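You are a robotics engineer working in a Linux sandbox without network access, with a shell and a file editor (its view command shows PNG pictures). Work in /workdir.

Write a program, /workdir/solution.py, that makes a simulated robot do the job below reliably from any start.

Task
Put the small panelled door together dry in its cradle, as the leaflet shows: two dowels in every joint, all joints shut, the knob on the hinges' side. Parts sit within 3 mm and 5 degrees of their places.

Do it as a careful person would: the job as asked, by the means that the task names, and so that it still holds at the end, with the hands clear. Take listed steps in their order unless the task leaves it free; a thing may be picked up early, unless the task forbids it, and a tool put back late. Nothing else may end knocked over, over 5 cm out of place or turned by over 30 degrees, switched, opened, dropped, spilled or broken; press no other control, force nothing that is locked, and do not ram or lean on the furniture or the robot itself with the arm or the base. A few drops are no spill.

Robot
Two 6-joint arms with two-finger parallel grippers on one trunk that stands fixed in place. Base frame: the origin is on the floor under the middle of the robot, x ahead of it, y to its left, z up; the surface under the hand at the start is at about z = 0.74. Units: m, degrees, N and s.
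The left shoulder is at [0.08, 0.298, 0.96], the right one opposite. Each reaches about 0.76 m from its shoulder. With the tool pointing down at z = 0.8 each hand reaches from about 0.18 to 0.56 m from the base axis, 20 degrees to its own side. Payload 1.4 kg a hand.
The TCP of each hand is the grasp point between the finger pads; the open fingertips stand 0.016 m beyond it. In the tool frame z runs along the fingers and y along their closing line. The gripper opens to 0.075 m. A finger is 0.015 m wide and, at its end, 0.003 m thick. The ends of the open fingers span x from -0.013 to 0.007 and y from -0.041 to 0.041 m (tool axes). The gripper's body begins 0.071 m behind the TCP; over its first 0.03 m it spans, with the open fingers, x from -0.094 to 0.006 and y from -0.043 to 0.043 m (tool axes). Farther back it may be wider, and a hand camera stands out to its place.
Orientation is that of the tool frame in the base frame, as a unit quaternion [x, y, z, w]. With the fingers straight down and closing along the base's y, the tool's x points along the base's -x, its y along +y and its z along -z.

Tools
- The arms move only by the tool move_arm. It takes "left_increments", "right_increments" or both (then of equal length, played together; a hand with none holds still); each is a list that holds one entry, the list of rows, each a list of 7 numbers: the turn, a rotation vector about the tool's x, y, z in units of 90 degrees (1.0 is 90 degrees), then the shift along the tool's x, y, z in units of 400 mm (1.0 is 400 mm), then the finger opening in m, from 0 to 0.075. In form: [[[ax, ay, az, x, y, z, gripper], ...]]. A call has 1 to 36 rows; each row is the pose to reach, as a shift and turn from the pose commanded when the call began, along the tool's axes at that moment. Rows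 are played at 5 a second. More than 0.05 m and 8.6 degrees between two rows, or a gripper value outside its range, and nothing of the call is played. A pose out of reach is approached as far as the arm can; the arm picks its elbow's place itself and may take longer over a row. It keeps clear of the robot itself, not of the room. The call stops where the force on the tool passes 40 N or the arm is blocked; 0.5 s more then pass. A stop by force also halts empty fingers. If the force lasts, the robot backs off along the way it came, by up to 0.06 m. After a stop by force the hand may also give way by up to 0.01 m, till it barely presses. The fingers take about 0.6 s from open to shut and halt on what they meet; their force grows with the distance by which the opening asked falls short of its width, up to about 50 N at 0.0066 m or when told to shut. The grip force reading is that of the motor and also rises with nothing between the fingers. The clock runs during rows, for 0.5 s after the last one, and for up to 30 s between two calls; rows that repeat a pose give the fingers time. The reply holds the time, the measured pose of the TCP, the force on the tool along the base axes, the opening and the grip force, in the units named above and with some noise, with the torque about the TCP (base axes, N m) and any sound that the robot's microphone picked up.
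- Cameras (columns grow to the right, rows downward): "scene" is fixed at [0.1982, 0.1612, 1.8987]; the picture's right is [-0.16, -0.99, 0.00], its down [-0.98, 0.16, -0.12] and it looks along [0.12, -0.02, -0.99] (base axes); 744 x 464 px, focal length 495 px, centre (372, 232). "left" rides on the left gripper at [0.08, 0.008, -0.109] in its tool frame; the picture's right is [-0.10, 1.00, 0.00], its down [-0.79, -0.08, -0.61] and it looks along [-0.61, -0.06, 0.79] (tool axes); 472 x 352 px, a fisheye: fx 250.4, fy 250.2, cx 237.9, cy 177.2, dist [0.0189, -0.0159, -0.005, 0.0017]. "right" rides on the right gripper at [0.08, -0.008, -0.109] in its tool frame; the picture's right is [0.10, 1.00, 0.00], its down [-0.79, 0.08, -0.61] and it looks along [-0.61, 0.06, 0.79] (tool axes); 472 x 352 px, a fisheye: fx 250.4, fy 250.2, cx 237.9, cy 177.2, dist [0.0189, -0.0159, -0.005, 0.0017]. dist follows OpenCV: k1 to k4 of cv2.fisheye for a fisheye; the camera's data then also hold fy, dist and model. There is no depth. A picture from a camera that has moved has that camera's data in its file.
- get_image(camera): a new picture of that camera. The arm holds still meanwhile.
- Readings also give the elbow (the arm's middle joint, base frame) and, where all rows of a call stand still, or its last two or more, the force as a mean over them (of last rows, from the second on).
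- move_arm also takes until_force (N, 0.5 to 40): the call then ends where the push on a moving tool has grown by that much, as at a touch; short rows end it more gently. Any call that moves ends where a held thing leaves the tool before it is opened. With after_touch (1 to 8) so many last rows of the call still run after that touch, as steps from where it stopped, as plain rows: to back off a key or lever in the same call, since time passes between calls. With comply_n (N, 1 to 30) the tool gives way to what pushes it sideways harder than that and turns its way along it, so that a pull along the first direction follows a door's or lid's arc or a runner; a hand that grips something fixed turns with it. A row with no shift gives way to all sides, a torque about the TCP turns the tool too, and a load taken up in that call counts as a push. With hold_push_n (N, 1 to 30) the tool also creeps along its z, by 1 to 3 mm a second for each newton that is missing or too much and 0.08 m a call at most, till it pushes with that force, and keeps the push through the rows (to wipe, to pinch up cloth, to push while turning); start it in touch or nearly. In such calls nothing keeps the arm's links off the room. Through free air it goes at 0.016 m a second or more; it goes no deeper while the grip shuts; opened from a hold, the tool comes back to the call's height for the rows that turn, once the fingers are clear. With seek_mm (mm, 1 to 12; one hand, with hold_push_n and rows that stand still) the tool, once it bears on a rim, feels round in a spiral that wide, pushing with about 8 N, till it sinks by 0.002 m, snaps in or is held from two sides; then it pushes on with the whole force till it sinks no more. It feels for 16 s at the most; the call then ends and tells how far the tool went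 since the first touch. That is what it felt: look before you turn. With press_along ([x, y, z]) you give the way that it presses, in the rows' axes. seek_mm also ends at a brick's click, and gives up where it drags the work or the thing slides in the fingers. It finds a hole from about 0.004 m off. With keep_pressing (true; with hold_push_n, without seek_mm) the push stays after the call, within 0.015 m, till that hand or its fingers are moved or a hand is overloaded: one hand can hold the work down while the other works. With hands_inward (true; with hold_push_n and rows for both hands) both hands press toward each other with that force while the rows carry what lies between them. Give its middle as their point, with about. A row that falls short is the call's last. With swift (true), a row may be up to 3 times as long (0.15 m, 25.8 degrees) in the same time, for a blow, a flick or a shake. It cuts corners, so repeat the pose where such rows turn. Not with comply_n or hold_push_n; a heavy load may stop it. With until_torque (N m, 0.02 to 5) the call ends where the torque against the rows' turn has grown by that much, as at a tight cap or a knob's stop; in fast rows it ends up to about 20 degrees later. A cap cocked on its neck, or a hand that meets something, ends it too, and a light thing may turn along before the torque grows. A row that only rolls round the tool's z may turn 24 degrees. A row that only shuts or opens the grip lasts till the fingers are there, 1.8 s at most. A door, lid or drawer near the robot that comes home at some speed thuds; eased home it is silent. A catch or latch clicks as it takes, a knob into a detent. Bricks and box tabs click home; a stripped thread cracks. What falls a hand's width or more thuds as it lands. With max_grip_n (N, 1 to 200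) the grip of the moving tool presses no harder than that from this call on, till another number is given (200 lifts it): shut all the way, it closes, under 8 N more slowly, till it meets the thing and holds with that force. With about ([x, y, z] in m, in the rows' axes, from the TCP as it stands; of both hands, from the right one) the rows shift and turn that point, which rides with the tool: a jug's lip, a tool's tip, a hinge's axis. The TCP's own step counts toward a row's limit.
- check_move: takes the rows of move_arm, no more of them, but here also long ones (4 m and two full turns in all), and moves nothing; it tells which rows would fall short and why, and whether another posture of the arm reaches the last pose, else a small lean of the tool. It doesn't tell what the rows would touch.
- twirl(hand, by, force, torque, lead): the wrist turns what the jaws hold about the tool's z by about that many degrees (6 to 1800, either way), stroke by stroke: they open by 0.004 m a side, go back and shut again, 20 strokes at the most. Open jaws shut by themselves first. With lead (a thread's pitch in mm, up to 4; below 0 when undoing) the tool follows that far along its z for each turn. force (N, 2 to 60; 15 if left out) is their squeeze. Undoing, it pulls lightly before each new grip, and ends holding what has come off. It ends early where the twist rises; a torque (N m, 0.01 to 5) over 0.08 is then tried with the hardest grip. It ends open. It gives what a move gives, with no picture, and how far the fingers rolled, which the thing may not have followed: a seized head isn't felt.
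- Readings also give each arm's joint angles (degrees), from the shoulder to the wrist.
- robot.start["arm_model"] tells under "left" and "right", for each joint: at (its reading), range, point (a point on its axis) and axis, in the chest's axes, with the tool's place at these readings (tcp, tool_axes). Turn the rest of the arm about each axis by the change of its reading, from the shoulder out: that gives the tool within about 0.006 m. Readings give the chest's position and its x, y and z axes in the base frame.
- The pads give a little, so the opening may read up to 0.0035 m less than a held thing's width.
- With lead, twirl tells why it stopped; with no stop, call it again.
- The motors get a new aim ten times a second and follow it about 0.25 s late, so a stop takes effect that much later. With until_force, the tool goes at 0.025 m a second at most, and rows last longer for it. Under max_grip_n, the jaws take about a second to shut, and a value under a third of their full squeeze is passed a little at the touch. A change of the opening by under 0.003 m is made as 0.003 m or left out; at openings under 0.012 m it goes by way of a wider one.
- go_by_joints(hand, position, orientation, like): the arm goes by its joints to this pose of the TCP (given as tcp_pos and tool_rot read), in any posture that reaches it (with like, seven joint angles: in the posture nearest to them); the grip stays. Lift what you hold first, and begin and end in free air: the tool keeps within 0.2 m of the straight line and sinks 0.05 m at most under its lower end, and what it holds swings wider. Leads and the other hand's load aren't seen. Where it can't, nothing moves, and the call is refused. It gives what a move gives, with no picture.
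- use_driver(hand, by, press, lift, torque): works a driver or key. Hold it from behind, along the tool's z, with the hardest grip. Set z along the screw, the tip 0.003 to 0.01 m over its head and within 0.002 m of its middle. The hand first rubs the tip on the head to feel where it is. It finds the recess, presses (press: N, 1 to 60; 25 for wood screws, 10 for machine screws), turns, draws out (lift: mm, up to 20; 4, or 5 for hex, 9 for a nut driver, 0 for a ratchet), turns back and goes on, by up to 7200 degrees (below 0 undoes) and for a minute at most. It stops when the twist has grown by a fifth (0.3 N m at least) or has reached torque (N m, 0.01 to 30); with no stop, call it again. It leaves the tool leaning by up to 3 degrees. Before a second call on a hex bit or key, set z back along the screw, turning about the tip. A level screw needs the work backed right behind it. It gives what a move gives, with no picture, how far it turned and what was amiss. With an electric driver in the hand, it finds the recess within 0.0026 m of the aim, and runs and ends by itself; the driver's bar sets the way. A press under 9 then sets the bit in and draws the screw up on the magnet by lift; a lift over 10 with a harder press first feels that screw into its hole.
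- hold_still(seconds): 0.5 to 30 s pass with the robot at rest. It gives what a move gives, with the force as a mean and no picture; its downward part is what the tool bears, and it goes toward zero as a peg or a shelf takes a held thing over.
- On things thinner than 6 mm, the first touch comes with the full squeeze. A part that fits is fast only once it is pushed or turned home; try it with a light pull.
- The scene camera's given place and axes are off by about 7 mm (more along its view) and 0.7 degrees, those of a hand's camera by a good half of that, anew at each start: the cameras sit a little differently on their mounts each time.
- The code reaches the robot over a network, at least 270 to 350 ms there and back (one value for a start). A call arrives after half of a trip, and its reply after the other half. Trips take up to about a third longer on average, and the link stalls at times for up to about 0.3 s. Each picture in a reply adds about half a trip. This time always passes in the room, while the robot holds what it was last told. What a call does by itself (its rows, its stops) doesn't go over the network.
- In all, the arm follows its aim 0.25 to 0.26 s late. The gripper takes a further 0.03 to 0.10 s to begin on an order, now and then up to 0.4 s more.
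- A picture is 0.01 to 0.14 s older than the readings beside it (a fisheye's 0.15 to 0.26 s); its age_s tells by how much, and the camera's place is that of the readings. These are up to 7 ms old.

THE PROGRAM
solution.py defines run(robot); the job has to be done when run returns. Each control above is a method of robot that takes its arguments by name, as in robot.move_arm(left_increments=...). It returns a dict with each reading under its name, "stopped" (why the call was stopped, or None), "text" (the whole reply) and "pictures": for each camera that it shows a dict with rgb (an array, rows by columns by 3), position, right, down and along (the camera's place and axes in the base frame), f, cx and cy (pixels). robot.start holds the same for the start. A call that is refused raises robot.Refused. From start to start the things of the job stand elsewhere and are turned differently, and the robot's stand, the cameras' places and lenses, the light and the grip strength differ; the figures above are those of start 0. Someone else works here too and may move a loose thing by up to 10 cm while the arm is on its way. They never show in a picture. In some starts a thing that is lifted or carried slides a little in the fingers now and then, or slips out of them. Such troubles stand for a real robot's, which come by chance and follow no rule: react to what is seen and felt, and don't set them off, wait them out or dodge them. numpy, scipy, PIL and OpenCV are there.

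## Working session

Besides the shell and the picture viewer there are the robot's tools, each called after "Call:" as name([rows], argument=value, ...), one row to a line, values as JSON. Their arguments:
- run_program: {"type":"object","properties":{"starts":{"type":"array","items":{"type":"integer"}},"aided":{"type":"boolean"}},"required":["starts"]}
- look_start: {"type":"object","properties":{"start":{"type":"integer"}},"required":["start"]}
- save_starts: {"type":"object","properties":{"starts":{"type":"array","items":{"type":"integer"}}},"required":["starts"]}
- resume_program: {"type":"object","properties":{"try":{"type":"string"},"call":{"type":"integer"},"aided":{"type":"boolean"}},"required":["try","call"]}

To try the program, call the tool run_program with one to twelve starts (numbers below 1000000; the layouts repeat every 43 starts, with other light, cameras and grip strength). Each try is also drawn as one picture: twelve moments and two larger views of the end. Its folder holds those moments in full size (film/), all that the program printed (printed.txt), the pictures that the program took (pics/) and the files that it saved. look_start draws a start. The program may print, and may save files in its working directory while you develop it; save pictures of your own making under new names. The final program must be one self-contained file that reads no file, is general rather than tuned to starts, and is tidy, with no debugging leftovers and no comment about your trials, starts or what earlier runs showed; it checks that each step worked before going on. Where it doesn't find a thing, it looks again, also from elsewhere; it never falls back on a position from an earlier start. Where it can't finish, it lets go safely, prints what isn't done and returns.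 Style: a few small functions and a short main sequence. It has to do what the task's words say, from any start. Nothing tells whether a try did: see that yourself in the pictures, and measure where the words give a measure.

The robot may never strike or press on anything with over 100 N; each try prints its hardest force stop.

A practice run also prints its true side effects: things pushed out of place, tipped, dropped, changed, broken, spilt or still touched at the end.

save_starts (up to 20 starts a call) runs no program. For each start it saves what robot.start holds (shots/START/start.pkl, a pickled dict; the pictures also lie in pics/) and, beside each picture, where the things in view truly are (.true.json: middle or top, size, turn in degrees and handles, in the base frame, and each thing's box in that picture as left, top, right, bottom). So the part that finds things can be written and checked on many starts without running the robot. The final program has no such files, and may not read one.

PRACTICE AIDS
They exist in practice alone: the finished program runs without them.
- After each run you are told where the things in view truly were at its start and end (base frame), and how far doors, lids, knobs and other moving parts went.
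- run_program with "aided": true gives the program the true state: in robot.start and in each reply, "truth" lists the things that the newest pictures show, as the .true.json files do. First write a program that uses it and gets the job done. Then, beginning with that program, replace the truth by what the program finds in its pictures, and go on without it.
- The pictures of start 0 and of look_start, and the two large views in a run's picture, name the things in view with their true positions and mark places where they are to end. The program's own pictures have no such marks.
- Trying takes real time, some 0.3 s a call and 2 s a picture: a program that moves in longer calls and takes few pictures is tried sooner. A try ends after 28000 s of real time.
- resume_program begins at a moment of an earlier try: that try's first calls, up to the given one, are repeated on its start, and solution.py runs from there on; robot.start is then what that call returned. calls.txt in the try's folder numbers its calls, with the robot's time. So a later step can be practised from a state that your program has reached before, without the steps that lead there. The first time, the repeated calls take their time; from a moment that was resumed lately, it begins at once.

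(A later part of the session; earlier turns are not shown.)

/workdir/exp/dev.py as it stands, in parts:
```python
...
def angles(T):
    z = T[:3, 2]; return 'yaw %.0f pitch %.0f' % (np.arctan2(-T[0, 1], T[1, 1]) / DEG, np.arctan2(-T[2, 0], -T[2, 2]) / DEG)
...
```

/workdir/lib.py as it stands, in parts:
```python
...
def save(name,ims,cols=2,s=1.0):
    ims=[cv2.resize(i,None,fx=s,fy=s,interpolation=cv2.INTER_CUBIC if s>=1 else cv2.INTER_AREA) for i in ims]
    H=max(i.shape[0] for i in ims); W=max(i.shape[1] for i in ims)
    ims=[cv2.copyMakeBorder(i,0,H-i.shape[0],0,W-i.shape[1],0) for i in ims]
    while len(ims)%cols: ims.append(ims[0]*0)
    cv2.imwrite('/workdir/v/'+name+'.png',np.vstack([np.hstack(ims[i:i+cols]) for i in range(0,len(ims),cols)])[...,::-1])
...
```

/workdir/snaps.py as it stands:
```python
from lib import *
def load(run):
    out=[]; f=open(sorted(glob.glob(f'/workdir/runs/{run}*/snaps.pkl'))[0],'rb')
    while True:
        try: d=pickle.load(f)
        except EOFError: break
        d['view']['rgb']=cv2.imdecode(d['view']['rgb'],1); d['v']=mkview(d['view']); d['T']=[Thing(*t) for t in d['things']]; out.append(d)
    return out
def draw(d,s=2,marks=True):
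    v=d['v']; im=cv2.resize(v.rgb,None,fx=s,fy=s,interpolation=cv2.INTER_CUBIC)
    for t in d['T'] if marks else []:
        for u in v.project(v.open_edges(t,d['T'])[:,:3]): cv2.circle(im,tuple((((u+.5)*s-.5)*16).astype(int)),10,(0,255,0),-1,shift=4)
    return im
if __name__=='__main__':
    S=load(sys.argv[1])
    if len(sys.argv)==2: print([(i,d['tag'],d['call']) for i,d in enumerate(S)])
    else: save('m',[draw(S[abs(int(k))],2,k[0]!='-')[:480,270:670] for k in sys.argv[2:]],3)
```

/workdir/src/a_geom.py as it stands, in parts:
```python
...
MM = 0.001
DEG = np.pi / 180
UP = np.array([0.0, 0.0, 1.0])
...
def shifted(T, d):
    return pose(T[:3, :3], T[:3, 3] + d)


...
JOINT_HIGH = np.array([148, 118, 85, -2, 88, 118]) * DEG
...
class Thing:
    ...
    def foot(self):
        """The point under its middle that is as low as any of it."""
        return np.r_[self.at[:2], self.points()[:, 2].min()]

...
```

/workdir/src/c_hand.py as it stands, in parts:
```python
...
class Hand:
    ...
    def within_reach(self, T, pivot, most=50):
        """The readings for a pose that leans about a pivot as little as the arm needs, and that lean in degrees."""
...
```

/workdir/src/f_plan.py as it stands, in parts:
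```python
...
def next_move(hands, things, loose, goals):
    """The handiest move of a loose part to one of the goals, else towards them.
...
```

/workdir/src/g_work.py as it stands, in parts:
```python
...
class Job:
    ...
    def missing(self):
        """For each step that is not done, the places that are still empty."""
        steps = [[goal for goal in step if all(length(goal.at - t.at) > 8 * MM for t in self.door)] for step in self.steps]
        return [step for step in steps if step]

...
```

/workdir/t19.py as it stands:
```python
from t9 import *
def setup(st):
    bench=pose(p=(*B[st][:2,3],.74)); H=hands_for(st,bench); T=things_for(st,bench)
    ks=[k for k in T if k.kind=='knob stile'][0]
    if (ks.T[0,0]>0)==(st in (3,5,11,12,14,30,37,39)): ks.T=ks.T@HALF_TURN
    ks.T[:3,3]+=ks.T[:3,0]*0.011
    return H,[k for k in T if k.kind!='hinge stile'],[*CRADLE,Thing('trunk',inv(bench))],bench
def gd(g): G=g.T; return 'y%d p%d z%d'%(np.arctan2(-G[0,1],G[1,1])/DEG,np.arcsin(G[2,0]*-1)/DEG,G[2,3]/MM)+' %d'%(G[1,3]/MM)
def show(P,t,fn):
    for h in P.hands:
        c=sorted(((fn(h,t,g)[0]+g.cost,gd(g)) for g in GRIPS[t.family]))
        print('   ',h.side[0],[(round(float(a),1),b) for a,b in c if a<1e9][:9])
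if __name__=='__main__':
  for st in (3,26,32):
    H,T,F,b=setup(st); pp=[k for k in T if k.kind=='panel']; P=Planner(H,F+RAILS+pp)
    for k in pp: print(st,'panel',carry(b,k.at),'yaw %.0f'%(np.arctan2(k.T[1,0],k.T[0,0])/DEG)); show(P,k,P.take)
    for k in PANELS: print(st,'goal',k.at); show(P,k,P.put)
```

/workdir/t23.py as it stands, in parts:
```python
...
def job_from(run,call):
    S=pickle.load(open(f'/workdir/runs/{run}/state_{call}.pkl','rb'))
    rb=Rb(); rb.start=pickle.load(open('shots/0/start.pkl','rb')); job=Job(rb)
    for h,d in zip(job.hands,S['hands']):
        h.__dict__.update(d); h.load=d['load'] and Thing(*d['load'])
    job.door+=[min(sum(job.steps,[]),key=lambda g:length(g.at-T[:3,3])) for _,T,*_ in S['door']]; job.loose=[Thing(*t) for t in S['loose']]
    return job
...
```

```bash
cd /workdir; cat src/g_work.py
```

```text
# ---------------------------------------------------------------- the work

SWAYS = {'dowel': (0, 0, 5), 'rail': (2.5, 0, 0), 'stile': (2, 0, 0)}
# Where else a part is tried when it does not go in: mm along the camera's sight and across it.
DOUBTS = [(0, 0), (0, 0), (-1.8, 0), (1.8, 0), (0, 1.2), (0, -1.2), (-3.5, 0), (3.5, 0)]
# The same for a panel that has stuck at its first corner, or at its second: x and y in mm, and a turn in degrees.
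PANEL_DOUBTS = [[(0, 0, 0), (-1.3, 0, 0), (1.3, 0, 0), (0, -1.5, 0)], [(0, 1, 0), (0, 0.5, 1), (0, 0.5, -1), (0, 0, 0)]]


def sways(move):
    """The turns by which a part is rocked while it is pushed in."""
    return np.outer((0.6, 1, 0.6, -0.6, -1, -0.6) * 2, SWAYS[move.goal.family]) * DEG


class Job:
    """The two hands, the door as far as it is built, and the things that are still loose."""

    def __init__(self, robot):
        self.hands, self.busy = [Hand(robot, side) for side in ('left', 'right')], None
        self.door, self.loose, self.surveys, self.stale = list(CRADLE), [], 0, False
        self.steps = [LOWER_DOWELS, RAILS, PANELS, UPPER_DOWELS, [in_door('knob stile', 0, 177.5)]]

    @property
    def things(self):
        left = self.hands[0]
        return [*self.door, *self.loose, Thing('trunk', left.base @ inv(left.foot))]

    def missing(self):
        """For each step that is not done, the places that are still empty."""
        steps = [[goal for goal in step if all(length(goal.at - t.at) > 8 * MM for t in self.door)] for step in self.steps]
        return [step for step in steps if step]

    # ------------------------------------------------------------ moving and looking

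    def ceiling(self):
        """The height at which the hands pass over the loose things."""
        return 25 * MM + max(t.points()[:, 2].max() for t in [CRADLE[1], *self.loose] if t.kind != 'leaflet')

    def go(self, hand, T, height=None, opening=None):
        """Brings a hand to a pose over the tops of things, once the other is out of the way."""
        if self.busy not in (None, hand):
            self.park()
        self.busy = hand
        if hand.adrift:
            hand.regain_aim()
        opening = hand.opening if opening is None else opening
        up, across, down = route(hand, T, Surroundings(self.things), height or self.ceiling(), opening)
        hand.travel(up, 0.025)
        hand.opening = opening
        hand.travel(across)
        hand.travel(down, 0.025)

    def park(self):
        if self.busy:
            self.go(self.busy, self.busy.tool_at(self.busy.parked()), HEADROOM)
            self.busy = None

    def watch_from(self, hand, T, opening):
        """Brings a hand to rest at a pose, or as far above it as things demand."""
        around = Surroundings(self.things)
        while min(around.gap(hand.gripper(hand.tool_at(q := hand.near(T)), opening)), around.arm_gap(hand, q)) < 20 * MM:
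            T = shifted(T, 15 * MM * UP)
        self.go(hand, T, HEADROOM, opening)
        hand.play_rows([hand.aim])

    def scene(self, view, hand):
        """All things, with what the hand holds."""
        return self.things + hand.body(view.gripper.T)[1:] * bool(hand.load)

    def picture(self, hand):
        """A picture from where a hand is; it is noted if two in a row show that a loose thing has gone."""
        for _ in range(2):
            view = hand.picture()
            if self.stale or not any(view.misses(thing, self.scene(view, hand)) for thing in self.loose):
                return view
            log('  GONE', REC.count, [(t.kind, t.at / MM) for t in self.loose if view.misses(t, self.scene(view, hand))]); snap('gone', view, self.loose)  # DEV
            hand.play_rows([hand.aim])
        self.stale = True
        return view

    def door_picture(self, hand):
        """A picture that is placed by the door's edges, and what leads from true poses to those the arm reckons."""
        for needed in (0.55, 0.55, 0.35):
            view = self.picture(hand)
            reckoned = view.T
            fit = locate(view, self.door, self.scene(view, hand), spread(3, 3, 3, 0.5, 0.5, 0.5),
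                         [(8, 6, 4, 3, 2, 1.5), (3, 3, 2, 1.5)])
            log('  locate', offset(reckoned @ inv(hand.camera), view.gripper.T) / UNIT, round(fit.support, 2), fit.samples)  # DEV
            if fit.support > needed:
                return view, reckoned @ inv(view.T)
            snap('lost', view, self.door)  # DEV
            hand.play_rows([hand.aim])
        raise Trouble('the door does not show as it should')

    def survey(self):
        """Each hand looks round the bench and so learns where it stands; then the loose things are noted."""
        views, random = [], np.random.default_rng(self.surveys)
        self.park()
        for hand in self.hands:
            hand.go_by_joints(hand.parked())
        for hand in self.hands:
            if views and not self.surveys:
                hand.stands_beside(self.hands[0])
            own = []
            for k, (target, angles) in enumerate(LOOKOUTS[hand.side]):
                elsewhere = random.uniform(-1, 1, 5) * (40, 40, 15, 5, 5) * bool(self.surveys)
                with suppress(NoWay):
                    T = lookout(hand, target + elsewhere[:2], angles + elsewhere[2:])
                    self.watch_from(hand, T, 0.075 if k in (0, 3, 7) else 0.02)
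                    own.append(hand.picture())
                    hand.learn(own[-1], self.door)
            hand.review(own, self.door)
            log(hand.side, len(own), len(hand.sightings), hand.base[:3, 3] / MM, hand.model[6:12] / DEG)  # DEV
            views += own
        for view in views: snap('survey', view, [])  # DEV
        self.loose = take_stock(views, self.door, self.loose)
        self.surveys, self.stale = self.surveys + 1, False
        compare(self)  # DEV

    # ------------------------------------------------------------ taking things

    def sight_thing(self, move):
        """Looks at a thing from just above it; returns the tool pose, as the arm reckons it, at which to grip."""
        hand, thing, others = move.hand, move.thing, [t for t in self.things if t is not move.thing]
        around, leaning = Surroundings(others), 5 if 0.12 < abs(thing.T[2, 2]) < 0.992 else 0.3
        opening = max(move.grip.width + move.grip.slack + np.array([22, 16, 10]) * MM, key=lambda opening: (
            min(around.gripper_gap(hand, move.start, opening, -1), 5 * MM), opening))
        rise = thing.points()[:, 2].max() + 18 * MM - hand.lowest(move.start)
        self.go(hand, shifted(move.start, rise * UP), opening=opening)
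        for needed in (0.6, 0.25):
            view = self.picture(hand)
            fit = align([thing], [view], others, spread(4, 4, 0.7, leaning, leaning, 4), pose(p=thing.at), (9, 6, 4, 3, 2, 1.5))
            snap('hover', view, [Thing(thing.kind, fit.move @ thing.T)]); log('  hover', offset(thing.T, fit.move @ thing.T) / UNIT, round(fit.support, 2), fit.samples)  # DEV
            if not self.stale and (fit.support > needed or fit.samples < 15):
                thing.T = fit.move @ thing.T
                self.check_grooves(thing, view)
                return fit.move @ move.start
            hand.play_rows([hand.aim])
        raise Trouble(f'things round the {thing.kind} are not where they were')

    def check_grooves(self, thing, view):
        """Makes sure from close by that a rail is the one it was taken for, and is turned as it seemed."""
        if any(thing.shades):
            kind, T = thing.kind, thing.T
            note_grooves(thing, [view], self.things)
            name_rails([t for t in self.loose if t.family == 'rail'], self.door)
            log('  shades', thing.kind, thing.shades * 100)  # DEV
            if thing.kind != kind or thing.T is not T:
                raise Trouble('the grooves of a rail are not where they seemed')

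    def pick(self, move):
        hand, thing, start = move.hand, move.thing, self.sight_thing(move)
        opening = hand.opening
        hand.lower(start)
        hand.set_opening(0)
        log('  shut', round(hand.gap / MM, 1), offset(start, hand.tool) / UNIT)  # DEV
        if not -3.5 * MM < hand.gap - move.grip.width < 2 * MM:
            hand.set_opening(opening)
            raise Trouble(f'the fingers missed the {thing.kind}')
        self.loose.remove(thing)
        view = hand.picture()
        hand.load = Thing(thing.kind, inv(start) @ thing.T @ move.grip.tipping)
        hand.load.T[:3, 3] = (inv(hand.tool) @ start @ hand.load.T)[:3, 3] * (1, 0, 1) + hand.load.at * (0, 1, 0)
        self.check_load(hand, view, spread(1, 0.5, 0.5, 0.5, 0.5, 0.5), np.inf)

    def check_load(self, hand, view, sigma, margin):
        """Notes how the thing sits in the fingers. It is taken to have slid if that fits the view better by a margin."""
        held, pivot = hand.body(view.gripper.T)[1], levelled(view.gripper.T)
        fit = align([held], [view], self.things, sigma, pivot, (3, 2, 1.5))
        log('  load', untwist(inv(pivot) @ fit.move @ pivot) / UNIT, round(fit.support, 2), fit.samples)  # DEV
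        if fit.support + margin < 1:
            slide = search(view, view.open_edges(held, self.things), pivot, np.diag(spread(0.7, 0, 6, 0, 2.5, 0))[::2])
            slid = align([held], [view], self.things, spread(0.5, 0.5, 5, 0.4, 1.5, 0.4), pivot, move=slide)
            if slid.support > fit.support + margin: log('  SLID', untwist(inv(pivot) @ slid.move @ pivot) / UNIT, round(slid.support, 2))  # DEV
            fit = slid if slid.support > fit.support + margin else fit
        hand.load.T = inv(view.gripper.T) @ fit.move @ held.T
        snap('load', view, hand.body(view.gripper.T)[1:])  # DEV
        return fit.support

    def note_turn(self, hand, view):
        """Finds how far the thing has turned between the fingers."""
        pads, tried = view.gripper.T @ pose(p=(0, 0, 10 * MM)), []
        for turn in range(-60, 61, 10):
            held = Thing(hand.load.kind, turned(view.gripper.T @ hand.load.T, pads[:3, 3], pads[:3, 1] * turn * DEG))
            fit = align([held], [view], self.things, spread(2, 0.5, 2, 0.4, 4, 0.4), pads, (6, 4, 3, 2, 1.5))
            tried.append((fit.support * (fit.samples > 15), inv(view.gripper.T) @ fit.move @ held.T))
        log('  TURNED', [round(s, 2) for s, _ in tried])  # DEV
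        hand.load.T = max(tried, key=lambda pair: pair[0])[1]

    def inspect(self, hand, T):
        """Stops beside a pose where bare table shows behind the load's tip, and looks whether the load has slid."""
        around, T = Surroundings(self.things), shifted(T, max(0, self.ceiling() - hand.lowest(T)) * UP)

        def clutter(T):
            tip, eye = carry(T, hand.tip), carry(T, hand.camera[:3, 3])
            behind = tip + (tip - eye) * tip[2] / (eye - tip)[2]
            return (min(map(around.gap, hand.body(T))) < 12 * MM,
                    sum(around.hides(behind + np.array([x, y, 1]) * MM, tip) for x in (-12, 12) for y in (-25, 0, 25)))

        self.go(hand, min((shifted(T, (x * MM, y * MM, 0)) for x in (-70, -95, -120, 0) for y in (0, -40, 40)), key=clutter))
        view = self.picture(hand)
        if self.check_load(hand, view, spread(0.5, 0.5, 0.8, 0.4, 1, 0.4), 0.02) < 0.45:
            self.note_turn(hand, view)
            raise Trouble(f'the {hand.load.kind} has turned in the fingers')

    # ------------------------------------------------------------ putting things in

    def seated(self, move):
        """The tool pose next to the planned one at which its load lies on the goal."""
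        poses = move.goal.T @ SYMMETRIES[move.goal.kind] @ inv(move.hand.load.T)
        return poses[np.argmax((poses[:, :3, :3] * move.end[:3, :3]).sum((1, 2)))]

    def sight_goal(self, move, mouth):
        """The tool pose, as the arm reckons it, at which its load would be home, by what shows round a point."""
        hand = move.hand
        view, reckoning = self.door_picture(hand)
        self.check_load(hand, view, spread(0.3, 0.3, 0.3, 0.2, 0.2, 0.2), 0.12)
        sigma = spread(1.5, 1.5, 0.1, 0.1, 0.1, 0.3)
        seat = align(self.door[1:], [view], self.scene(view, hand), sigma, pose(p=mouth), radius=0.05)
        snap('goal', view, self.door + self.scene(view, hand)[-1:])  # DEV
        log('  seat', (carry(seat.move, mouth) - mouth) / MM, round(seat.support, 2), seat.samples)  # DEV
        return reckoning @ seat.move @ self.seated(move)

    def line_up(self, move, tip, entry):
        """Brings a point of the load to just above where it goes in; returns the tool pose for the load's home.

        The entry leads from that pose to the one at which the load begins to go in.
        """
        hand = move.hand
        for visit in (self.inspect, self.go):
            home = self.seated(move)
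            hand.tip = carry(inv(home), tip)
            visit(hand, shifted(entry @ home, 25 * MM * UP))
        for heights in ((19, 14, 10, 7), (5, 3.5, 2)):
            home = self.sight_goal(move, carry(entry, tip))
            hand.tip = carry(inv(self.seated(move)), tip)
            hand.steer(entry @ home, heights)
        return home

    def start_in(self, move):
        """Sets the load on where it goes in, until a light push sinks it; returns the tool pose for its home."""
        hand, way, across = move.hand, WAY_IN[move.goal.family], move.end[:3, 1]
        for doubt in DOUBTS:
            doubt = MM * np.array(doubt) @ [np.cross(across, UP), across]
            home = shifted(self.line_up(move, move.goal.foot(), pose(p=way * UP + doubt)), doubt)
            hand.steer(shifted(home, way * UP), (0.5, -1.5, -4))
            if self.sinks(move, home):
                return home
            if move.goal.kind == 'dowel':
                self.note_touch(move, home)
            hand.press(home, 0)
        raise Trouble(f'the {move.goal.kind} does not go in')

    @staticmethod
    def sinks(move, home):
        """Does the load go in under a moderate push?"""
        hand, way = move.hand, WAY_IN[move.goal.family]
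        touch = hand.press(home, 7)
        if touch < way - 6 * MM:
            return True
        if move.goal.kind == 'dowel':
            return touch < way + 2.5 * MM and hand.press(home, 13, sways(move)) < max(touch - 2.5 * MM, way - 6 * MM)
        return any(hand.press(home, force, sways(move)) < way - 3 * MM for force in (13, 16, 19))

    def note_touch(self, move, home):
        """A dowel stands beside its hole. That tells how far from the camera it is held, which pictures show poorly."""
        hand = move.hand
        hand.press(home, 3)
        view = self.door_picture(hand)[0]
        tip = carry(view.gripper.T, hand.tip)
        sight = (tip - view.eye) / length(tip - view.eye)
        slide = np.clip((move.goal.at[2] - tip[2]) * sight[2] / (sight[2] ** 2 + 0.05), -4 * MM, 4 * MM)
        log('  touch', (tip - move.goal.at) / MM, round(sight[2], 2), round(slide / MM, 1))  # DEV
        hand.load.T = shifted(hand.load.T, slide * sight @ view.gripper.T[:3, :3])

    def push_home(self, move, home):
        """Pushes ever harder, rocking the load, until it sinks no more."""
        hand, left, firm = move.hand, move.hand.above(home), 13 if move.goal.kind == 'dowel' else 10
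        for force in (firm + 3, firm + 6, firm + 9, 25, 25, 25):
            was, left = left, hand.press(home, force, sways(move))
            if left < (force - firm) / 2 * MM and was - left < MM:
                break
        hand.press(home, 0)

    @staticmethod
    def panel_pose(move, depth, doubt=(0, 0, 0)):
        """Leads from a panel's home to where the lower corner that the camera sees is so many mm in; gives that corner.

        The panel goes in rolled and leaning, this corner first, and is righted farther down.
        """
        side, askew = np.sign(move.end[1, 0]), np.interp(depth, (11, 26), (1, 0))
        corner = move.goal.foot() + (0, side * 43 * MM, 0)
        x, y, yaw = askew * np.add(doubt, (-0.7, np.interp(depth, (2.5, 4.5), (-2.2, 0.4)), 0))
        tilted = turned(np.eye(4), corner, np.array([-6 * side * askew, -3 * askew, side * yaw]) * DEG)
        return shifted(tilted, np.array([x, side * y, -depth]) * MM + WAY_IN['panel'] * UP), corner

    def feed_panel(self, move, home, depths, doubt=(0, 0, 0)):
        """Feeds a panel down its grooves through depths in mm, as far as the grip allows. Did it keep up?"""
        for depth in sorted({min(depth, 121 - move.grip.short / MM) for depth in depths}):
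            stage = self.panel_pose(move, depth, doubt)[0] @ home
            move.hand.steer(stage, [0])
            log('  feed', depth, (carry(move.hand.tool, move.hand.tip) - carry(stage, move.hand.tip)) / MM, offset(stage, move.hand.tool)[3:] / DEG)  # DEV
            if move.hand.above(stage) > (5 + depth / 20) * MM:
                return False
        return True

    def start_panel(self, move):
        """Brings a panel well into its grooves; returns the tool pose for its home."""
        doubt, doubts = (0, 0, 0), [cycle(row) for row in PANEL_DOUBTS]
        for _ in range(9):
            entry, corner = self.panel_pose(move, 0, doubt)
            home = self.line_up(move, corner, entry)
            if self.feed_panel(move, home, (0, 2, 3.5, 4.5, 5.5, 6.5, 8, 10, 12, 14, 19, 26, 45, 65, 85, 102), doubt):
                return home
            depths = np.arange(WAY_IN['panel'] - move.hand.above(home), -25 * MM, -8 * MM) / MM
            move.hand.glide([self.panel_pose(move, depth, doubt)[0] @ home for depth in depths], 4 * MM)
            doubt = next(doubts[int(depths[0] > 3)])
        raise Trouble('the panel does not go in')

    def let_go(self, move):
        """Opens the fingers as far as there is room."""
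        hand, around = move.hand, Surroundings(self.things)
        hand.load, hand.tip = None, np.zeros(3)
        openings = np.maximum(move.grip.width + np.array([18, 12, 6]) * MM, 13 * MM)
        hand.set_opening(max(openings, key=lambda o: (min(around.gap(hand.gripper(opening=o), -1), 3 * MM), o)))

    def drive_home(self, move, home):
        """Brings a part that has gone in all the way home and lets it go."""
        try:
            self.feed_panel(move, home, (109, 115, 121)) if move.goal.kind == 'panel' else self.push_home(move, home)
        finally:
            move.hand.relax()
            self.let_go(move)
            self.door.append(move.goal)

    def set_down(self, move):
        hand, home = move.hand, self.seated(move)
        hand.tip = carry(inv(home), move.goal.foot())
        self.go(hand, shifted(home, 30 * MM * UP))
        hand.steer(home, (22, 14, 8, 4, 1, -2, -4))
        rest = Thing(move.goal.kind, shifted(move.goal.T, (carry(hand.tool, hand.tip) - move.goal.foot()) * (1, 1, 0)))
        log('  set down', offset(home, hand.tool) / UNIT)  # DEV
        self.let_go(move)
        self.loose.append(rest)

    def carry_out(self, move):
        """Makes a move; what does not get there is put back."""
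        log(describe(move, sum(self.steps, [])))  # DEV
        try:
            self.pick(move)
            if not any(move.goal in step for step in self.steps):
                self.inspect(move.hand, shifted(move.end, 30 * MM * UP))
                return self.set_down(move)
            self.drive_home(move, self.start_panel(move) if move.goal.kind == 'panel' else self.start_in(move))
        except Trouble:
            log('  trouble in a move:', sys.exc_info()[1])  # DEV
            move.hand.relax()
            if move.hand.load:
                self.set_down(Planner(self.hands, self.things).aside(move))
            raise

    # ------------------------------------------------------------ the steps

    def build(self, goals):
        """Fills the empty places of one step."""
        for _ in range(2 * len(goals) + 8):
            if self.stale:
                self.survey()
            self.carry_out(next_move(self.hands, self.things, self.loose, goals))
            checkpoint(self)  # DEV
            if not (goals := [goal for goal in goals if goal not in self.door]):
                return
        raise Trouble(f'no {goals[0].family} gets to its place')

    def check_door(self):
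        """Looks at the door from the side. Parts that stand proud are pushed home, those that are gone struck off."""
        for _ in range(4):
            hand, views = min(self.hands, key=lambda hand: abs(hand.base[1, 3])), []
            top = max(part.points()[:, 2].max() for part in self.door)
            for y in (-70 * MM, 70 * MM):
                self.watch_from(hand, pose(pointing(0, 15 * DEG), (-45 * MM, y, top + 45 * MM)), 0.075)
                views.append(self.door_picture(hand)[0])
            seen = {part: seen_in_door(part, views, self.things) for part in self.door[2:]}
            for view in views: snap('door', view, self.door)  # DEV
            self.door = CRADLE + [part for part in seen if seen[part]]
            if len(self.door) < len(seen) + 2:
                raise Trouble('a part has come out of the door')
            proud = [part for part in seen
                     if (seen[part].points() - part.points())[:, 2].max() > (4 if part.kind == 'panel' else 2) * MM]
            if not proud:
                return
            for part in proud:
                self.press_again(part, seen[part])
        raise Trouble(f'the {proud[0].kind} does not go home')

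    def press_again(self, goal, part):
        """Takes hold of a part that stands proud, a slanting stile near its high end, and pushes it home."""
        grips, high = GRIPS[part.family], np.clip(5 * part.T[2, 1], -0.1, 0.1)
        if part.family == 'stile' and abs(high) > 0.05:
            grips = [replace(grip, T=shifted(grip.T, (0, high - grip.T[1, 3], 0))) for grip in grips]
        self.door.remove(goal)
        self.loose.append(part)
        try:
            move = Planner(self.hands, self.things).in_place(part, grips, goal)
            if move.hand is None:
                raise NoWay(f'no hand gets at the {part.kind}')
            log('AGAIN', describe(move, [goal]))  # DEV
            self.pick(move)
        except Trouble:
            self.loose.remove(part)
            self.door.append(goal)
            raise
        home = self.seated(move)
        move.hand.tip = carry(inv(home), goal.foot() + (0, high * (part.family == 'stile'), 0))
        self.drive_home(move, shifted(home, (move.hand.tool - home)[:3, 3] * (1, 1, 0)))


def work(job, patience=10):
    """Goes through the leaflet's steps; after a trouble it looks round anew and goes on."""
    for troubles in range(patience + 1):
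        try:
            if troubles or not job.surveys:
                job.survey()
                checkpoint(job)  # DEV
            while True:
                if len(job.door) > len(CRADLE):
                    job.check_door()
                if not job.missing():
                    return
                job.build(job.missing()[0])
        except Trouble as trouble:
            log('TROUBLE', trouble, '@', REC.count)  # DEV
            print(f'Trouble: {trouble}.')
            if any(hand.load for hand in job.hands):
                return
            for hand in job.hands:
                hand.relax()
```

```bash
cd /workdir; cat t35.py; cat t23.py; cat L; cat build.sh; cat ed.py
```

```text
from t19 import *
S=pickle.load(open('shots/0/start.pkl','rb')); print([j['range'] for j in S['arm_model']['left']['joints']] if 'joints' in S['arm_model']['left'] else S['arm_model']['left'])
for st in map(int,sys.argv[1:]):
    H,T,F,b=setup(st); print('##',st,b[:2,3])
    for goal in PANELS:
        for h in H:
            rows=[]
            for d in (15,30,42,55):
                row=[]
                for p in range(-64,65,8):
                    g=make_grip((0,0,60-d),90,p,5,0); best=99
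                    for s in SYMMETRIES['panel']:
                        P=shifted(goal.T@s@g.T,.110*UP); q,lean=h.within_reach(P,goal.foot()+.11*UP,15)
                        best=min(best,lean)
                    row.append(' .' if best>15 else '%2.0f'%best)
                rows.append(' '.join(row[:8])+' |'+' '.join(row[8:]))
            if any(c.isdigit() for c in ''.join(rows)): print(round(goal.at[1]*1000),h.side); print('\n'.join('   '+r for r in rows))
from t19 import *
def job_from(run,call):
    S=pickle.load(open(f'/workdir/runs/{run}/state_{call}.pkl','rb'))
    rb=Rb(); rb.start=pickle.load(open('shots/0/start.pkl','rb')); job=Job(rb)
    for h,d in zip(job.hands,S['hands']):
        h.__dict__.update(d); h.load=d['load'] and Thing(*d['load'])
    job.door+=[min(sum(job.steps,[]),key=lambda g:length(g.at-T[:3,3])) for _,T,*_ in S['door']]; job.loose=[Thing(*t) for t in S['loose']]
    return job
if __name__=='__main__':
    job=job_from('039_start18',897)
    P=Planner(job.hands,job.things)
    for t in job.loose:
        print(t.kind,t.at/MM,t.T[:3,2],t.T[:3,1])
        if t.kind=='dowel': show(P,t,P.take)
    d=[t for t in job.loose if t.kind=='dowel'][1]
    h=job.hands[1]
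    for g in GRIPS['dowel']:
        poses=d.T@SYMMETRIES['dowel']@g.T; q=inverse(inv(h.base)@poses)-h.model[6:12]
        ok=(room(q)>2*DEG)&(poses[:,2,2]<-.4)&(abs(poses[:,2,1])<.4)
        print(gd(g),[(angles_(p),round(P.around(d).gap(h.gripper(p,.02))/MM,1),round(P.around(d).arm_gap(h,h.joints_for(p))/MM)) for p in poses[ok] for angles_ in [lambda T:(round(np.arctan2(-T[0,1],T[1,1])/DEG),round(np.arccos(-T[2,2])/DEG),round(T[2,1]/DEG))]])
#!/bin/sh
grep -v -e "^    ~" -e '^    [a-z]' -e '^      steer' -e '^  sight' -e '^  File' -e '~~' -e '^^^^' /workdir/runs/$1/log.txt | cut -c1-170
#!/bin/sh
cd /workdir; cat src/[a-w]_*.py exp/dev.py exp/$1.py > solution.py; python -m py_compile solution.py
def sub(f,a,b):
    f='/workdir/src/'+f if '/' not in f else f
    s=open(f).read(); assert s.count(a)==1,(f,a,s.count(a)); open(f,'w').write(s.replace(a,b))
def between(f,a,b,new):
    f='/workdir/src/'+f if '/' not in f else f
    s=open(f).read(); assert s.count(a)==1,(f,a,s.count(a)); i=s.index(a); j=s.index(b,i); open(f,'w').write(s[:i]+new+s[j:])
```

```bash
cd /workdir; cat pf.py; python pf.py 042_start81 | cut -c1-220 | head -30; ./L 042_start81 | tail -22 | cut -c1-200
```

```text
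import sys,re
txt=open(f'runs/{sys.argv[1]}/log.txt').read()
for blk in re.split(r'\n(?=(?:AGAIN )?MOVE)',txt)[1:]:
    L=blk.split('\n')
    if 'panel' not in L[0] or (len(sys.argv)>2 and '@'+sys.argv[2]+' ' not in L[0]): continue
    print(L[0][5:150]); row=[]
    for l in L[1:]:
        if l.startswith(('== check','TROUBLE')): break
        if l.startswith('  feed'):
            m=re.match(r'  feed (\S+) \[(.*?)\]',l); p=[float(x) for x in m[2].split()]; row.append('%.0f:(%.1f %.1f %.0f)'%(float(m[1]),*p))
        elif l.startswith(('  SLID','  shut')) or (l.startswith('  seat') and '-s' in sys.argv):
            print('  ',l)
        elif row and 'steer' not in l: print('    ',' '.join(row[:9]),'...' if len(row)>9 else '',row[-1] if len(row)>9 else ''); row=[]
    if row: print('    ',' '.join(row[:9]),'...' if len(row)>9 else '',row[-1] if len(row)>9 else '')
@534 left panel [-149.2  230.6   66.2] yaw -106 pitch -40 -> [  0.  -62.5  99. ] yaw 90 pitch -40 cost 14.2
     shut 4.1 [ 0.4 -0.  -0.1  0.  -0.1 -0.1]
     0:(0.3 1.3 -2) 2:(0.2 1.0 -2) 4:(-0.8 1.0 -1) 4:(-0.4 1.2 -3) 6:(1.7 -0.5 3) 6:(0.1 -0.6 2) 8:(0.1 -0.6 1) 10:(0.1 -0.9 3) 12:(-0.1 -0.7 2) ... 95:(-0.1 -0.0 5)
@582 left panel [-115.1  345.6   65.9] yaw 73 pitch 24 -> [ 0.  62.5 99. ] yaw -90 pitch 24 cost 12.8
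     shut 4.1 [-0.5  0.6 -1.9 -0.1  0.   0.2]
     0:(-1.0 0.0 -2) 2:(0.1 0.1 0) 4:(-0.1 -0.8 3) 4:(0.4 -0.5 4) 6:(0.6 0.1 0) 6:(0.9 0.4 1) 8:(0.9 0.3 0) 10:(1.0 0.4 2) 12:(0.6 -0.7 3) ... 19:(0.0 -1.4 10)
     0:(-0.2 1.1 -2) 2:(-0.2 1.0 -0) 4:(0.6 -0.5 3) 4:(0.2 -1.9 -1) 6:(-0.2 -1.9 1) 6:(0.4 -1.0 2) 8:(1.1 -1.2 0) 10:(0.9 -1.9 2) 12:(0.3 -2.1 4) ... 19:(0.6 -0.5 10)
     0:(1.4 1.3 2) 2:(-0.6 0.5 -1) 4:(0.0 -0.8 1) 4:(0.3 -1.8 1) 6:(0.0 -1.7 2) 6:(0.5 -1.1 1) 8:(1.6 -1.0 -0) 10:(1.4 -0.4 1) 12:(1.7 -0.2 4) ... 19:(3.7 0.9 12)
     0:(1.1 1.6 1) 2:(0.1 0.8 -2) 4:(0.3 -0.6 -0) 4:(0.0 -2.3 1) 6:(-0.3 -2.2 -1) 6:(-0.3 -1.2 -1) 8:(-0.2 -0.8 0) 10:(0.5 -0.3 2) 12:(0.6 -0.2 4) ... 19:(-0.1 -0.3 10)
     0:(-0.2 0.8 -1) 2:(0.2 0.6 1) 4:(-0.8 -0.8 -1) 4:(-1.0 -2.1 -2) 6:(-0.3 -2.0 -0) 6:(0.4 -0.9 1) 8:(1.0 -0.7 0) 10:(0.8 -1.0 2) 12:(0.7 -0.4 3) ... 19:(0.3 -0.5 10)
     0:(0.1 0.5 -1) 2:(2.0 0.1 3) 4:(2.9 -1.3 4) 4:(2.4 -2.8 6)  
     0:(0.5 1.5 1) 2:(1.4 1.2 0) 4:(0.2 -0.3 -3) 4:(-0.4 -1.8 -3) 6:(0.8 -1.4 -1) 6:(-0.3 -1.0 -1) 8:(-0.3 -1.0 0) 10:(0.0 -0.5 2) 12:(0.3 -0.6 4) ... 19:(0.2 -0.1 10)
     0:(0.6 0.5 1) 2:(1.0 0.5 1) 4:(-0.3 -1.8 -0) 4:(0.6 -0.1 2) 6:(0.1 -0.3 -2) 6:(-0.0 -0.2 -0) 8:(1.1 -0.8 1) 10:(0.9 -0.4 1) 12:(1.2 -0.3 4) ... 14:(1.8 -0.6 6)
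     0:(-0.2 1.0 2) 2:(0.3 0.2 2) 4:(0.8 -1.0 1) 4:(-0.2 -2.3 -3) 6:(-0.4 -2.1 2) 6:(0.4 -1.8 0) 8:(0.2 -1.2 1) 10:(-0.0 -1.0 2) 12:(0.3 -0.9 4) ... 14:(0.1 0.2 6)
  feed 12 [ 1.2 -0.3  4.1] [-0.9 -2.7 -0. ]
  feed 14 [ 1.8 -0.6  6. ] [-1.5 -3.3  0.2]
  load [-0.1  0.1 -0.1 -0.1  0.1  0.2] 0.74 133
  locate [ 1.7 -0.4  0.3 -0.1  0.3 -0. ] 0.82 437
  load [ 0.  -0.   0.1  0.1  0.  -0.1] 0.62 135
  seat [ 1.3  0.1 -0. ] 0.75 12
  locate [ 0.6 -0.4  0.1 -0.1  0.3  0.1] 0.72 348
  load [-0.2  0.  -0.1  0.   0.1  0. ] 0.58 135
  seat [0.4 0.2 0. ] 0.7 38
  feed 0 [-0.2  1.   2. ] [-0.6 -3.7  0.1]
  feed 2 [0.3 0.2 1.8] [-0.6 -3.8  0.2]
  feed 3.5 [ 0.8 -1.   0.9] [-0.5 -3.5 -0.1]
  feed 4.5 [-0.2 -2.3 -2.8] [-0.5 -3.4 -0.4]
  feed 5.5 [-0.4 -2.1  1.8] [-0.4 -3.2 -0.3]
  feed 6.5 [ 0.4 -1.8  0. ] [-0.5 -3.1  0.1]
  feed 8 [ 0.2 -1.2  0.6] [-0.4 -3.1  0. ]
  feed 10 [-0.  -1.   1.7] [-0.3 -2.7 -0.1]
  feed 12 [ 0.3 -0.9  3.6] [-0.8 -2.9 -0.1]
  feed 14 [0.1 0.2 5.7] [-1.4 -3.5  0.2]
  trouble in a move: the panel does not go in
TROUBLE the left arm does not follow @ 835
END [['panel'], ['dowel', 'dowel', 'dowel', 'dowel', 'dowel', 'dowel'], ['knob stile']]
```

```bash
cd /workdir; awk '/^MOVE @582/{f=1} f' runs/042_start81/log.txt | grep -e steer -e feed | sed -n 1,34p | cut -c1-120; cat > t37.py <<'E'
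from t23 import *
job=job_from('042_start81',582)
for hi in (-2,-.7):
  JOINT_HIGH[3]=hi*DEG
  m=next_move(job.hands,job.things,job.loose,job.missing()[0]); h=m.hand
  print(hi,angles(m.end),m.grip.T[:3,3]/MM,m.grip.short,m.cost)
  for d in (-25,0,6,12,19,26,35,45,65):
    T=shifted(m.end,(116-d)*MM*UP); q,l=h.within_reach(T,m.goal.foot()+(116-d)*MM*UP); print(d,l,q/DEG)
E
OMP_NUM_THREADS=1 python t37.py; cat t19.py | head -20
```

```text
      steer 69.5259469525092 [ 1.6 -1.   0.3] [-0.3  0.3 -0.6  0.5  0.2  0.5]
      steer 63.5259469525092 [ 1.7 -0.8 -0.4] [-0.2  0.4 -0.5  0.2  0.1  0.4]
      steer 51.5259469525092 [0.3 0.  0.6] [-0.1  0.1 -0.3  0.3  0.2  0.2]
      steer 39.5259469525092 [-0.3  0.4  1.5] [ 0.1 -0.2 -0.1  0.2 -0.1 -0.3]
      steer 27.5259469525092 [-0.4  0.4  0.5] [ 0.1 -0.2  0.2 -0.2 -0.1 -0.3]
      steer 15.525946952509202 [-1.5  0.6 -0.2] [ 0.1 -0.2  0.4 -0.3 -0.  -0.4]
      steer 8 [-0.2  1.  -0. ] [ 0.1 -0.   0.1 -0.2  0.  -0.2]
      steer 4 [0.3 0.8 0.3] [ 0.1 -0.  -0.  -0.1 -0.1 -0.2]
      steer 1.5 [0.4 0.8 0.4] [ 0.1 -0.  -0.  -0.1 -0.1 -0.2]
      steer 0 [ 0.5 -0.1  1. ] [-0.  -0.1 -0.   0.  -0.  -0. ]
      steer -0.5 [-0.9 -0.3 -1. ] [ 0.   0.2 -0.1  0.3 -0.1  0.1]
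      steer 19 [-0.3 -1.9 -2.2] [-0.3  0.2  0.  -0.   0.1 -0.1]
      steer 14 [ 0.  -0.2 -1.5] [-0.   0.8 -1.2  0.7  0.   0.1]
      steer 10 [-1.5 -0.2 -7.2] [-0.   0.5  0.7 -0.3 -0.   0.1]
      steer 7 [ 0.4 -0.4  0.2] [-0.1 -0.2  0.4 -0.4  0.1  0.1]
      steer 5 [ 1.2  0.3 -0. ] [ 0.   0.4 -0.8  0.2  0.1  0.2]
      steer 3.5 [0.8 0.5 1.3] [ 0.1  0.2 -0.6  0.3 -0.  -0.1]
      steer 2 [-0.7 -0.2 -0.9] [-0.  -0.1  0.3 -0.  -0.  -0.2]
      steer 0 [-1.1  0.7 -2.4] [ 0.1  0.4 -0.2  0.4 -0.1 -0.4]
  feed 0 [-1.   0.  -2.4] [-0.5 -3.1 -0.3]
      steer 0 [-0.   0.3  0.3] [ 0.  -1.   1.7 -1.1 -0.   0. ]
  feed 2 [0.1 0.1 0.4] [-0.5 -3.3  0.1]
      steer 0 [-0.3 -1.   2.7] [-0.  -0.4  0.1 -0.1 -0.1  0.2]
  feed 3.5 [-0.1 -0.8  2.6] [-0.6 -3.2  0.1]
      steer 0 [ 0.3 -0.3  3.5] [-0.  -0.1 -0.5  0.2  0.   0.3]
  feed 4.5 [ 0.4 -0.5  3.5] [-0.6 -3.2  0.2]
      steer 0 [ 0.3 -0.   0.1] [ 0.1  0.  -0.  -0.1 -0.2  0.1]
  feed 5.5 [0.6 0.1 0.2] [-0.6 -3.   0.2]
      steer 0 [ 0.6 -0.4  1.3] [-0.   0.4 -1.   0.5 -0.   0.1]
  feed 6.5 [0.9 0.4 1.3] [-0.5 -2.6  0.1]
      steer 0 [ 0.6 -0.1 -0.1] [ 0.1 -0.2  0.4 -0.4 -0.1  0.1]
  feed 8 [0.9 0.3 0.1] [-0.5 -2.6  0.2]
      steer 0 [ 0.7 -0.8  1.9] [-0.   0.6 -1.5  0.8 -0.1  0. ]
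  feed 10 [1.  0.4 1.8] [-0.5 -2.5  0.1]
from t9 import *
def setup(st):
    bench=pose(p=(*B[st][:2,3],.74)); H=hands_for(st,bench); T=things_for(st,bench)
    ks=[k for k in T if k.kind=='knob stile'][0]
    if (ks.T[0,0]>0)==(st in (3,5,11,12,14,30,37,39)): ks.T=ks.T@HALF_TURN
    ks.T[:3,3]+=ks.T[:3,0]*0.011
    return H,[k for k in T if k.kind!='hinge stile'],[*CRADLE,Thing('trunk',inv(bench))],bench
def gd(g): G=g.T; return 'y%d p%d z%d'%(np.arctan2(-G[0,1],G[1,1])/DEG,np.arcsin(G[2,0]*-1)/DEG,G[2,3]/MM)+' %d'%(G[1,3]/MM)
def show(P,t,fn):
    for h in P.hands:
        c=sorted(((fn(h,t,g)[0]+g.cost,gd(g)) for g in GRIPS[t.family]))
        print('   ',h.side[0],[(round(float(a),1),b) for a,b in c if a<1e9][:9])
if __name__=='__main__':
  for st in (3,26,32):
    H,T,F,b=setup(st); pp=[k for k in T if k.kind=='panel']; P=Planner(H,F+RAILS+pp)
    for k in pp: print(st,'panel',carry(b,k.at),'yaw %.0f'%(np.arctan2(k.T[1,0],k.T[0,0])/DEG)); show(P,k,P.take)
    for k in PANELS: print(st,'goal',k.at); show(P,k,P.put)Traceback (most recent call last):
  File "/workdir/t37.py", line 6, in <module>
    print(hi,angles(m.end),m.grip.T[:3,3]/MM,m.grip.short,m.cost)
             ^^^^^^
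NameError: name 'angles' is not defined
```

```bash
cd /workdir; head -12 t9.py | cut -c1-200; cat >> t23.py <<'E'
def angles(T): return 'yaw %.0f pitch %.0f' % (np.arctan2(-T[0, 1], T[1, 1]) / DEG, np.arctan2(-T[2, 0], -T[2, 2]) / DEG)
E
OMP_NUM_THREADS=1 python t37.py
```

```text
from lib import *
B=pickle.load(open('benches.pkl','rb'))
class Rb: pass
def hands_for(st,bench):
    rb=Rb(); rb.start=pickle.load(open(f'shots/{st}/start.pkl','rb')); H=[Hand(rb,s) for s in ('left','right')]
    for h in H: h.stand=inv(bench)@h.foot
    return H
def things_for(st,bench):
    out=[]
    for x in truth(st):
        kind={'fluted dowel':'dowel','twin-grooved rail':'middle rail','plywood door panel':'panel'}.get(x['name'],x['name'])
        if kind not in SHAPES: continue
-2 yaw -90 pitch 24 [ 0.  0. 18.] 0.0 12.809639785432388
-25 10.0 [-10.1   45.76 -52.4   -5.09 -24.12 -78.26]
0 7.0 [-10.19  50.4  -55.61  -3.51 -23.94 -78.2 ]
6 6.5 [-10.2   50.89 -55.18  -3.92 -23.91 -78.2 ]
12 6.0 [-10.21  51.43 -54.86  -4.29 -23.88 -78.19]
19 5.5 [-10.23  51.85 -54.05  -5.   -23.85 -78.18]
26 4.5 [-10.25  54.04 -56.67  -3.57 -23.79 -78.16]
35 4.0 [-10.27  54.21 -54.94  -4.98 -23.76 -78.15]
45 3.0 [-10.29  56.09 -56.28  -4.52 -23.71 -78.12]
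65 1.5 [-10.33  58.49 -56.34  -5.35 -23.62 -78.09]
-0.7 yaw -90 pitch 24 [0. 0. 5.] 0.0 12.532303691205747
-25 8.5 [-10.16  48.97 -55.55  -3.65 -24.03 -78.22]
0 6.0 [-10.22  52.06 -55.8   -3.97 -23.88 -78.18]
6 5.5 [-10.23  52.58 -55.44  -4.36 -23.85 -78.17]
12 4.5 [-10.26  54.95 -58.64  -2.52 -23.79 -78.15]
19 4.0 [-10.27  55.34 -57.78  -3.26 -23.76 -78.14]
26 3.5 [-10.28  55.81 -57.09  -3.92 -23.73 -78.13]
35 2.5 [-10.31  57.87 -59.03  -3.04 -23.68 -78.11]
45 2.0 [-10.32  57.98 -56.94  -4.74 -23.65 -78.1 ]
65 0.5 [-10.35  60.52 -57.3   -5.42 -23.57 -78.07]
```

```bash
cd /workdir; grep -B2 TURNED runs/0[34]*/log.txt | cut -c6-190 | grep -v -e route -e '^$' | tail -40; OMP_NUM_THREADS=1; cat t34.py
```

```text
042_start58/log.txt-  load [ 0.   0.1  0.1 -0.  -0.1 -0. ] 0.35 92
042_start58/log.txt:  TURNED [np.float64(0.0), np.float64(0.0), np.float64(0.0), np.float64(0.0), np.float64(0.07), np.float64(0.14), np.float64(0.34), np.float64(0.37), np.float64(0.52
042_start64/log.txt-  load [ 0.3 -0.   0.5 -0.  -0.1 -0. ] 0.31 25
042_start64/log.txt-  SLID [ 0.3 -0.1  6.8 -0.   1.4  0. ] 0.36
042_start64/log.txt:  TURNED [np.float64(0.35), np.float64(0.41), np.float64(0.27), np.float64(0.19), np.float64(0.28), np.float64(0.56), np.float64(0.56), np.float64(0.52), np.float64(
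from snaps import *
S=load(sys.argv[1]); a,b=int(sys.argv[2]),int(sys.argv[3]); sel=[d for d in S if a<=d['call']<=b and d['tag'] in sys.argv[4].split(',')]
for d in sel:
    print(d['call'],d['tag'],[(t['name'][:8],np.array(t['centre']).round(4).tolist(),t['yaw'],t['tilt']) for t in d['truth'] if 'panel' in t['name'] or 'rail' in t['name']], [(t.at/MM,(Rotation.from_matrix(t.T[:3,:3]).as_euler('xyz')/DEG)) for t in d['T'][-1:]])
save('m',[draw(d,2,m) for d in sel[:2] for m in (0,1)],2)
```

```bash
cd /workdir; ./L 042_start58 | grep -v -e press -e locate -e seat | sed -n 1,200p | grep -B4 -A1 -e TROUBLE -e trouble | cut -c1-150 | head -70
```

```text
MOVE @111 left dowel [-236.3 -285.1   20. ] yaw -27 pitch 8 -> [ 0. 11. 45.] yaw -15 pitch 8 cost 4.0
  truth new 115 dowel [445. 234. 788.] -33.0 1
  hover [0. 0. 0. 0. 0. 0.] 0.0 43
  hover [0. 0. 0. 0. 0. 0.] 0.0 43
  trouble in a move: things round the dowel are not where they were
TROUBLE things round the dowel are not where they were @ 118
left 10 21 [-401.1  180.5  221.3] [ 0.   0.6 -0.5 -3.8 -1.6 -1.5]
--
MOVE @225 left dowel [-236.2 -285.5   20.4] yaw -28 pitch 8 -> [ 0. 11. 45.] yaw -15 pitch 8 cost 4.0
  truth new 229 knob stile [271. -75. 762.] -80.0 0
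  hover [ 7.1 -1.5  0.2  0.   0.  -0. ] 0.05 44
  hover [ 7.1 -1.9  0.2  0.   0.   0. ] 0.05 44
  trouble in a move: things round the dowel are not where they were
TROUBLE things round the dowel are not where they were @ 232
left 11 32 [-401.   180.6  221.4] [ 0.   0.7 -0.5 -3.9 -1.6 -1.5]
```

```bash
cd /workdir; cat snaps.py; grep TURNED runs/042_start{58,64}/log.txt | sed 's/np.float64//g' ; grep -e MOVE -e TROUBLE -e stock -e "set down" -e END runs/042_start58/log.txt | cut -c1-330; cat > t38.py <<'E'
from snaps import *
import sys
out=[]
for spec in sys.argv[1:]:
    run,a,b,tag=spec.split(':'); S=load(run); sel=[d for d in S if int(a)<=d['call']<=int(b) and d['tag']==tag]
    out+=[draw(sel[0],1.3,m) for m in (0,1)]
save('m',out,2)
E
OMP_NUM_THREADS=1 python t38.py 042_start58:111:118:hover 042_start58:225:232:hover
```

```text
from lib import *
def load(run):
    out=[]; f=open(sorted(glob.glob(f'/workdir/runs/{run}*/snaps.pkl'))[0],'rb')
    while True:
        try: d=pickle.load(f)
        except EOFError: break
        d['view']['rgb']=cv2.imdecode(d['view']['rgb'],1); d['v']=mkview(d['view']); d['T']=[Thing(*t) for t in d['things']]; out.append(d)
    return out
def draw(d,s=2,marks=True):
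    v=d['v']; im=cv2.resize(v.rgb,None,fx=s,fy=s,interpolation=cv2.INTER_CUBIC)
    for t in d['T'] if marks else []:
        for u in v.project(v.open_edges(t,d['T'])[:,:3]): cv2.circle(im,tuple((((u+.5)*s-.5)*16).astype(int)),10,(0,255,0),-1,shift=4)
    return im
if __name__=='__main__':
    S=load(sys.argv[1])
    if len(sys.argv)==2: print([(i,d['tag'],d['call']) for i,d in enumerate(S)])
    else: save('m',[draw(S[abs(int(k))],2,k[0]!='-')[:480,270:670] for k in sys.argv[2:]],3)
runs/042_start58/log.txt:  TURNED [(0.0), (0.0), (0.0), (0.0), (0.07), (0.14), (0.34), (0.37), (0.52), (0.04), (0.07), (0.08), (0.07)]
runs/042_start64/log.txt:  TURNED [(0.35), (0.41), (0.27), (0.19), (0.28), (0.56), (0.56), (0.52), (0.52), (0.27), (0.29), (0.36), (0.0)]
stock [('lea', 166, -268, 10), ('rac', 20, -325, 11), ('kno', -141, -285, 23), ('sta', -118, 265, 14), ('pan', -91, 318, 66), ('pan', -144, 211, 66), ('end', 162, 313, 55), ('mid', 92, 418, 55), ('end', 79, 506, 55), ('dow', -80, -228, 20), ('dow', -56, -325, 20), ('dow', -69, -190, 20), ('dow', -106, -61, 20), ('dow', -76, -401
MOVE @72 left dowel [123.9  20.7  20.2] yaw -14 pitch 20 -> [  0. 114.  45.] yaw -15 pitch 20 cost 3.2
MOVE @111 left dowel [-236.3 -285.1   20. ] yaw -27 pitch 8 -> [ 0. 11. 45.] yaw -15 pitch 8 cost 4.0
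TROUBLE things round the dowel are not where they were @ 118
stock [('lea', 166, -268, 10), ('rac', 20, -325, 11), ('kno', -141, -285, 23), ('sta', -118, 265, 14), ('end', 161, 313, 55), ('mid', 92, 418, 55), ('end', 79, 506, 55), ('dow', -80, -228, 20), ('dow', -56, -325, 20), ('dow', -69, -190, 20), ('dow', -106, -61, 20), ('dow', -76, -401, 20), ('dow', -62, -465, 20), ('dow', -59, -28
AGAIN MOVE @196 left dowel [ -0.5 114.1  48.4] yaw -0 pitch 20 -> [  0. 114.  45.] yaw -0 pitch 20 cost 1.3
MOVE @225 left dowel [-236.2 -285.5   20.4] yaw -28 pitch 8 -> [ 0. 11. 45.] yaw -15 pitch 8 cost 4.0
TROUBLE things round the dowel are not where they were @ 232
stock [('lea', 166, -268, 10), ('rac', 20, -325, 11), ('kno', -149, -277, 23), ('sta', -117, 265, 14), ('end', 162, 313, 55), ('mid', 93, 418, 55), ('end', 80, 507, 55), ('dow', -80, -228, 20), ('dow', -56, -325, 20), ('dow', -69, -190, 20), ('dow', -106, -61, 20), ('dow', -76, -401, 21), ('dow', -62, -465, 19), ('dow', -59, -28
MOVE @313 left dowel [-236.1 -285.1   20.6] yaw -95 pitch 20 -> [  0. -11.  45.] yaw -30 pitch 20 cost 3.9
MOVE @351 right dowel [ -68.7 -190.1   20.4] yaw 50 pitch 20 -> [   0. -136.   45.] yaw 30 pitch 20 cost 3.3
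MOVE @390 left dowel [-106.1  -61.1   20.3] yaw -36 pitch 20 -> [  0. 136.  45.] yaw -0 pitch 20 cost 3.1
MOVE @428 left dowel [ -80.4 -228.4   20.1] yaw -57 pitch 20 -> [ 0. 11. 45.] yaw -15 pitch 20 cost 3.2
MOVE @466 right dowel [ -76.1 -400.7   20.5] yaw 16 pitch 20 -> [   0. -114.   45.] yaw 75 pitch 20 cost 3.5
MOVE @515 left end rail [ 79.8 506.8  55. ] yaw -17 pitch 40 -> [  0. 125. 100.] yaw -0 pitch 40 cost 3.5
MOVE @553 left end rail [162.  312.6  55. ] yaw 11 pitch 28 -> [   0. -125.  100.] yaw -90 pitch 28 cost 3.4
MOVE @589 left middle rail [ 92.8 417.7  55. ] yaw 41 pitch 28 -> [  0.   0. 100.] yaw -0 pitch 28 cost 1.9
MOVE @633 left panel [-144.   211.5   66.5] yaw 64 pitch 24 -> [ 0.  62.5 99. ] yaw -90 pitch 24 cost 4.5
MOVE @680 left panel [-90.7 319.4  66.1] yaw 64 pitch 24 -> [  0.  -62.5  99. ] yaw -90 pitch 24 cost 3.9
MOVE @737 right dowel [  57.7 -467.7   20.7] yaw 7 pitch 20 -> [   0. -136.  155.] yaw 30 pitch 20 cost 3.3
MOVE @776 right dowel [ -55.8 -324.8   20.3] yaw 16 pitch 20 -> [   0. -114.  155.] yaw 75 pitch 20 cost 3.6
MOVE @813 left dowel [ -59.4 -281.1   20.4] yaw -58 pitch 32 -> [  0. 136. 155.] yaw -15 pitch 32 cost 4.7
MOVE @852 right dowel [  82.9 -527.6   20.7] yaw -4 pitch 32 -> [  0. -11. 155.] yaw 45 pitch 32 cost 5.1
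MOVE @890 right dowel [ -41.8 -524.6   19.6] yaw -13 pitch 53 -> [  0. 114. 155.] yaw 60 pitch 53 cost 9.3
MOVE @991 right dowel [ -61.6 -464.9   19.4] yaw -10 pitch 32 -> [  0.  11. 155.] yaw 60 pitch 32 cost 11.6
MOVE @1037 left knob stile [-149.  -276.5   22.5] yaw -80 pitch 30 -> [  0.    0.  177.5] yaw -90 pitch 30 cost 5.6
TROUBLE the left arm does not follow @ 1061
END [['knob stile']]
```

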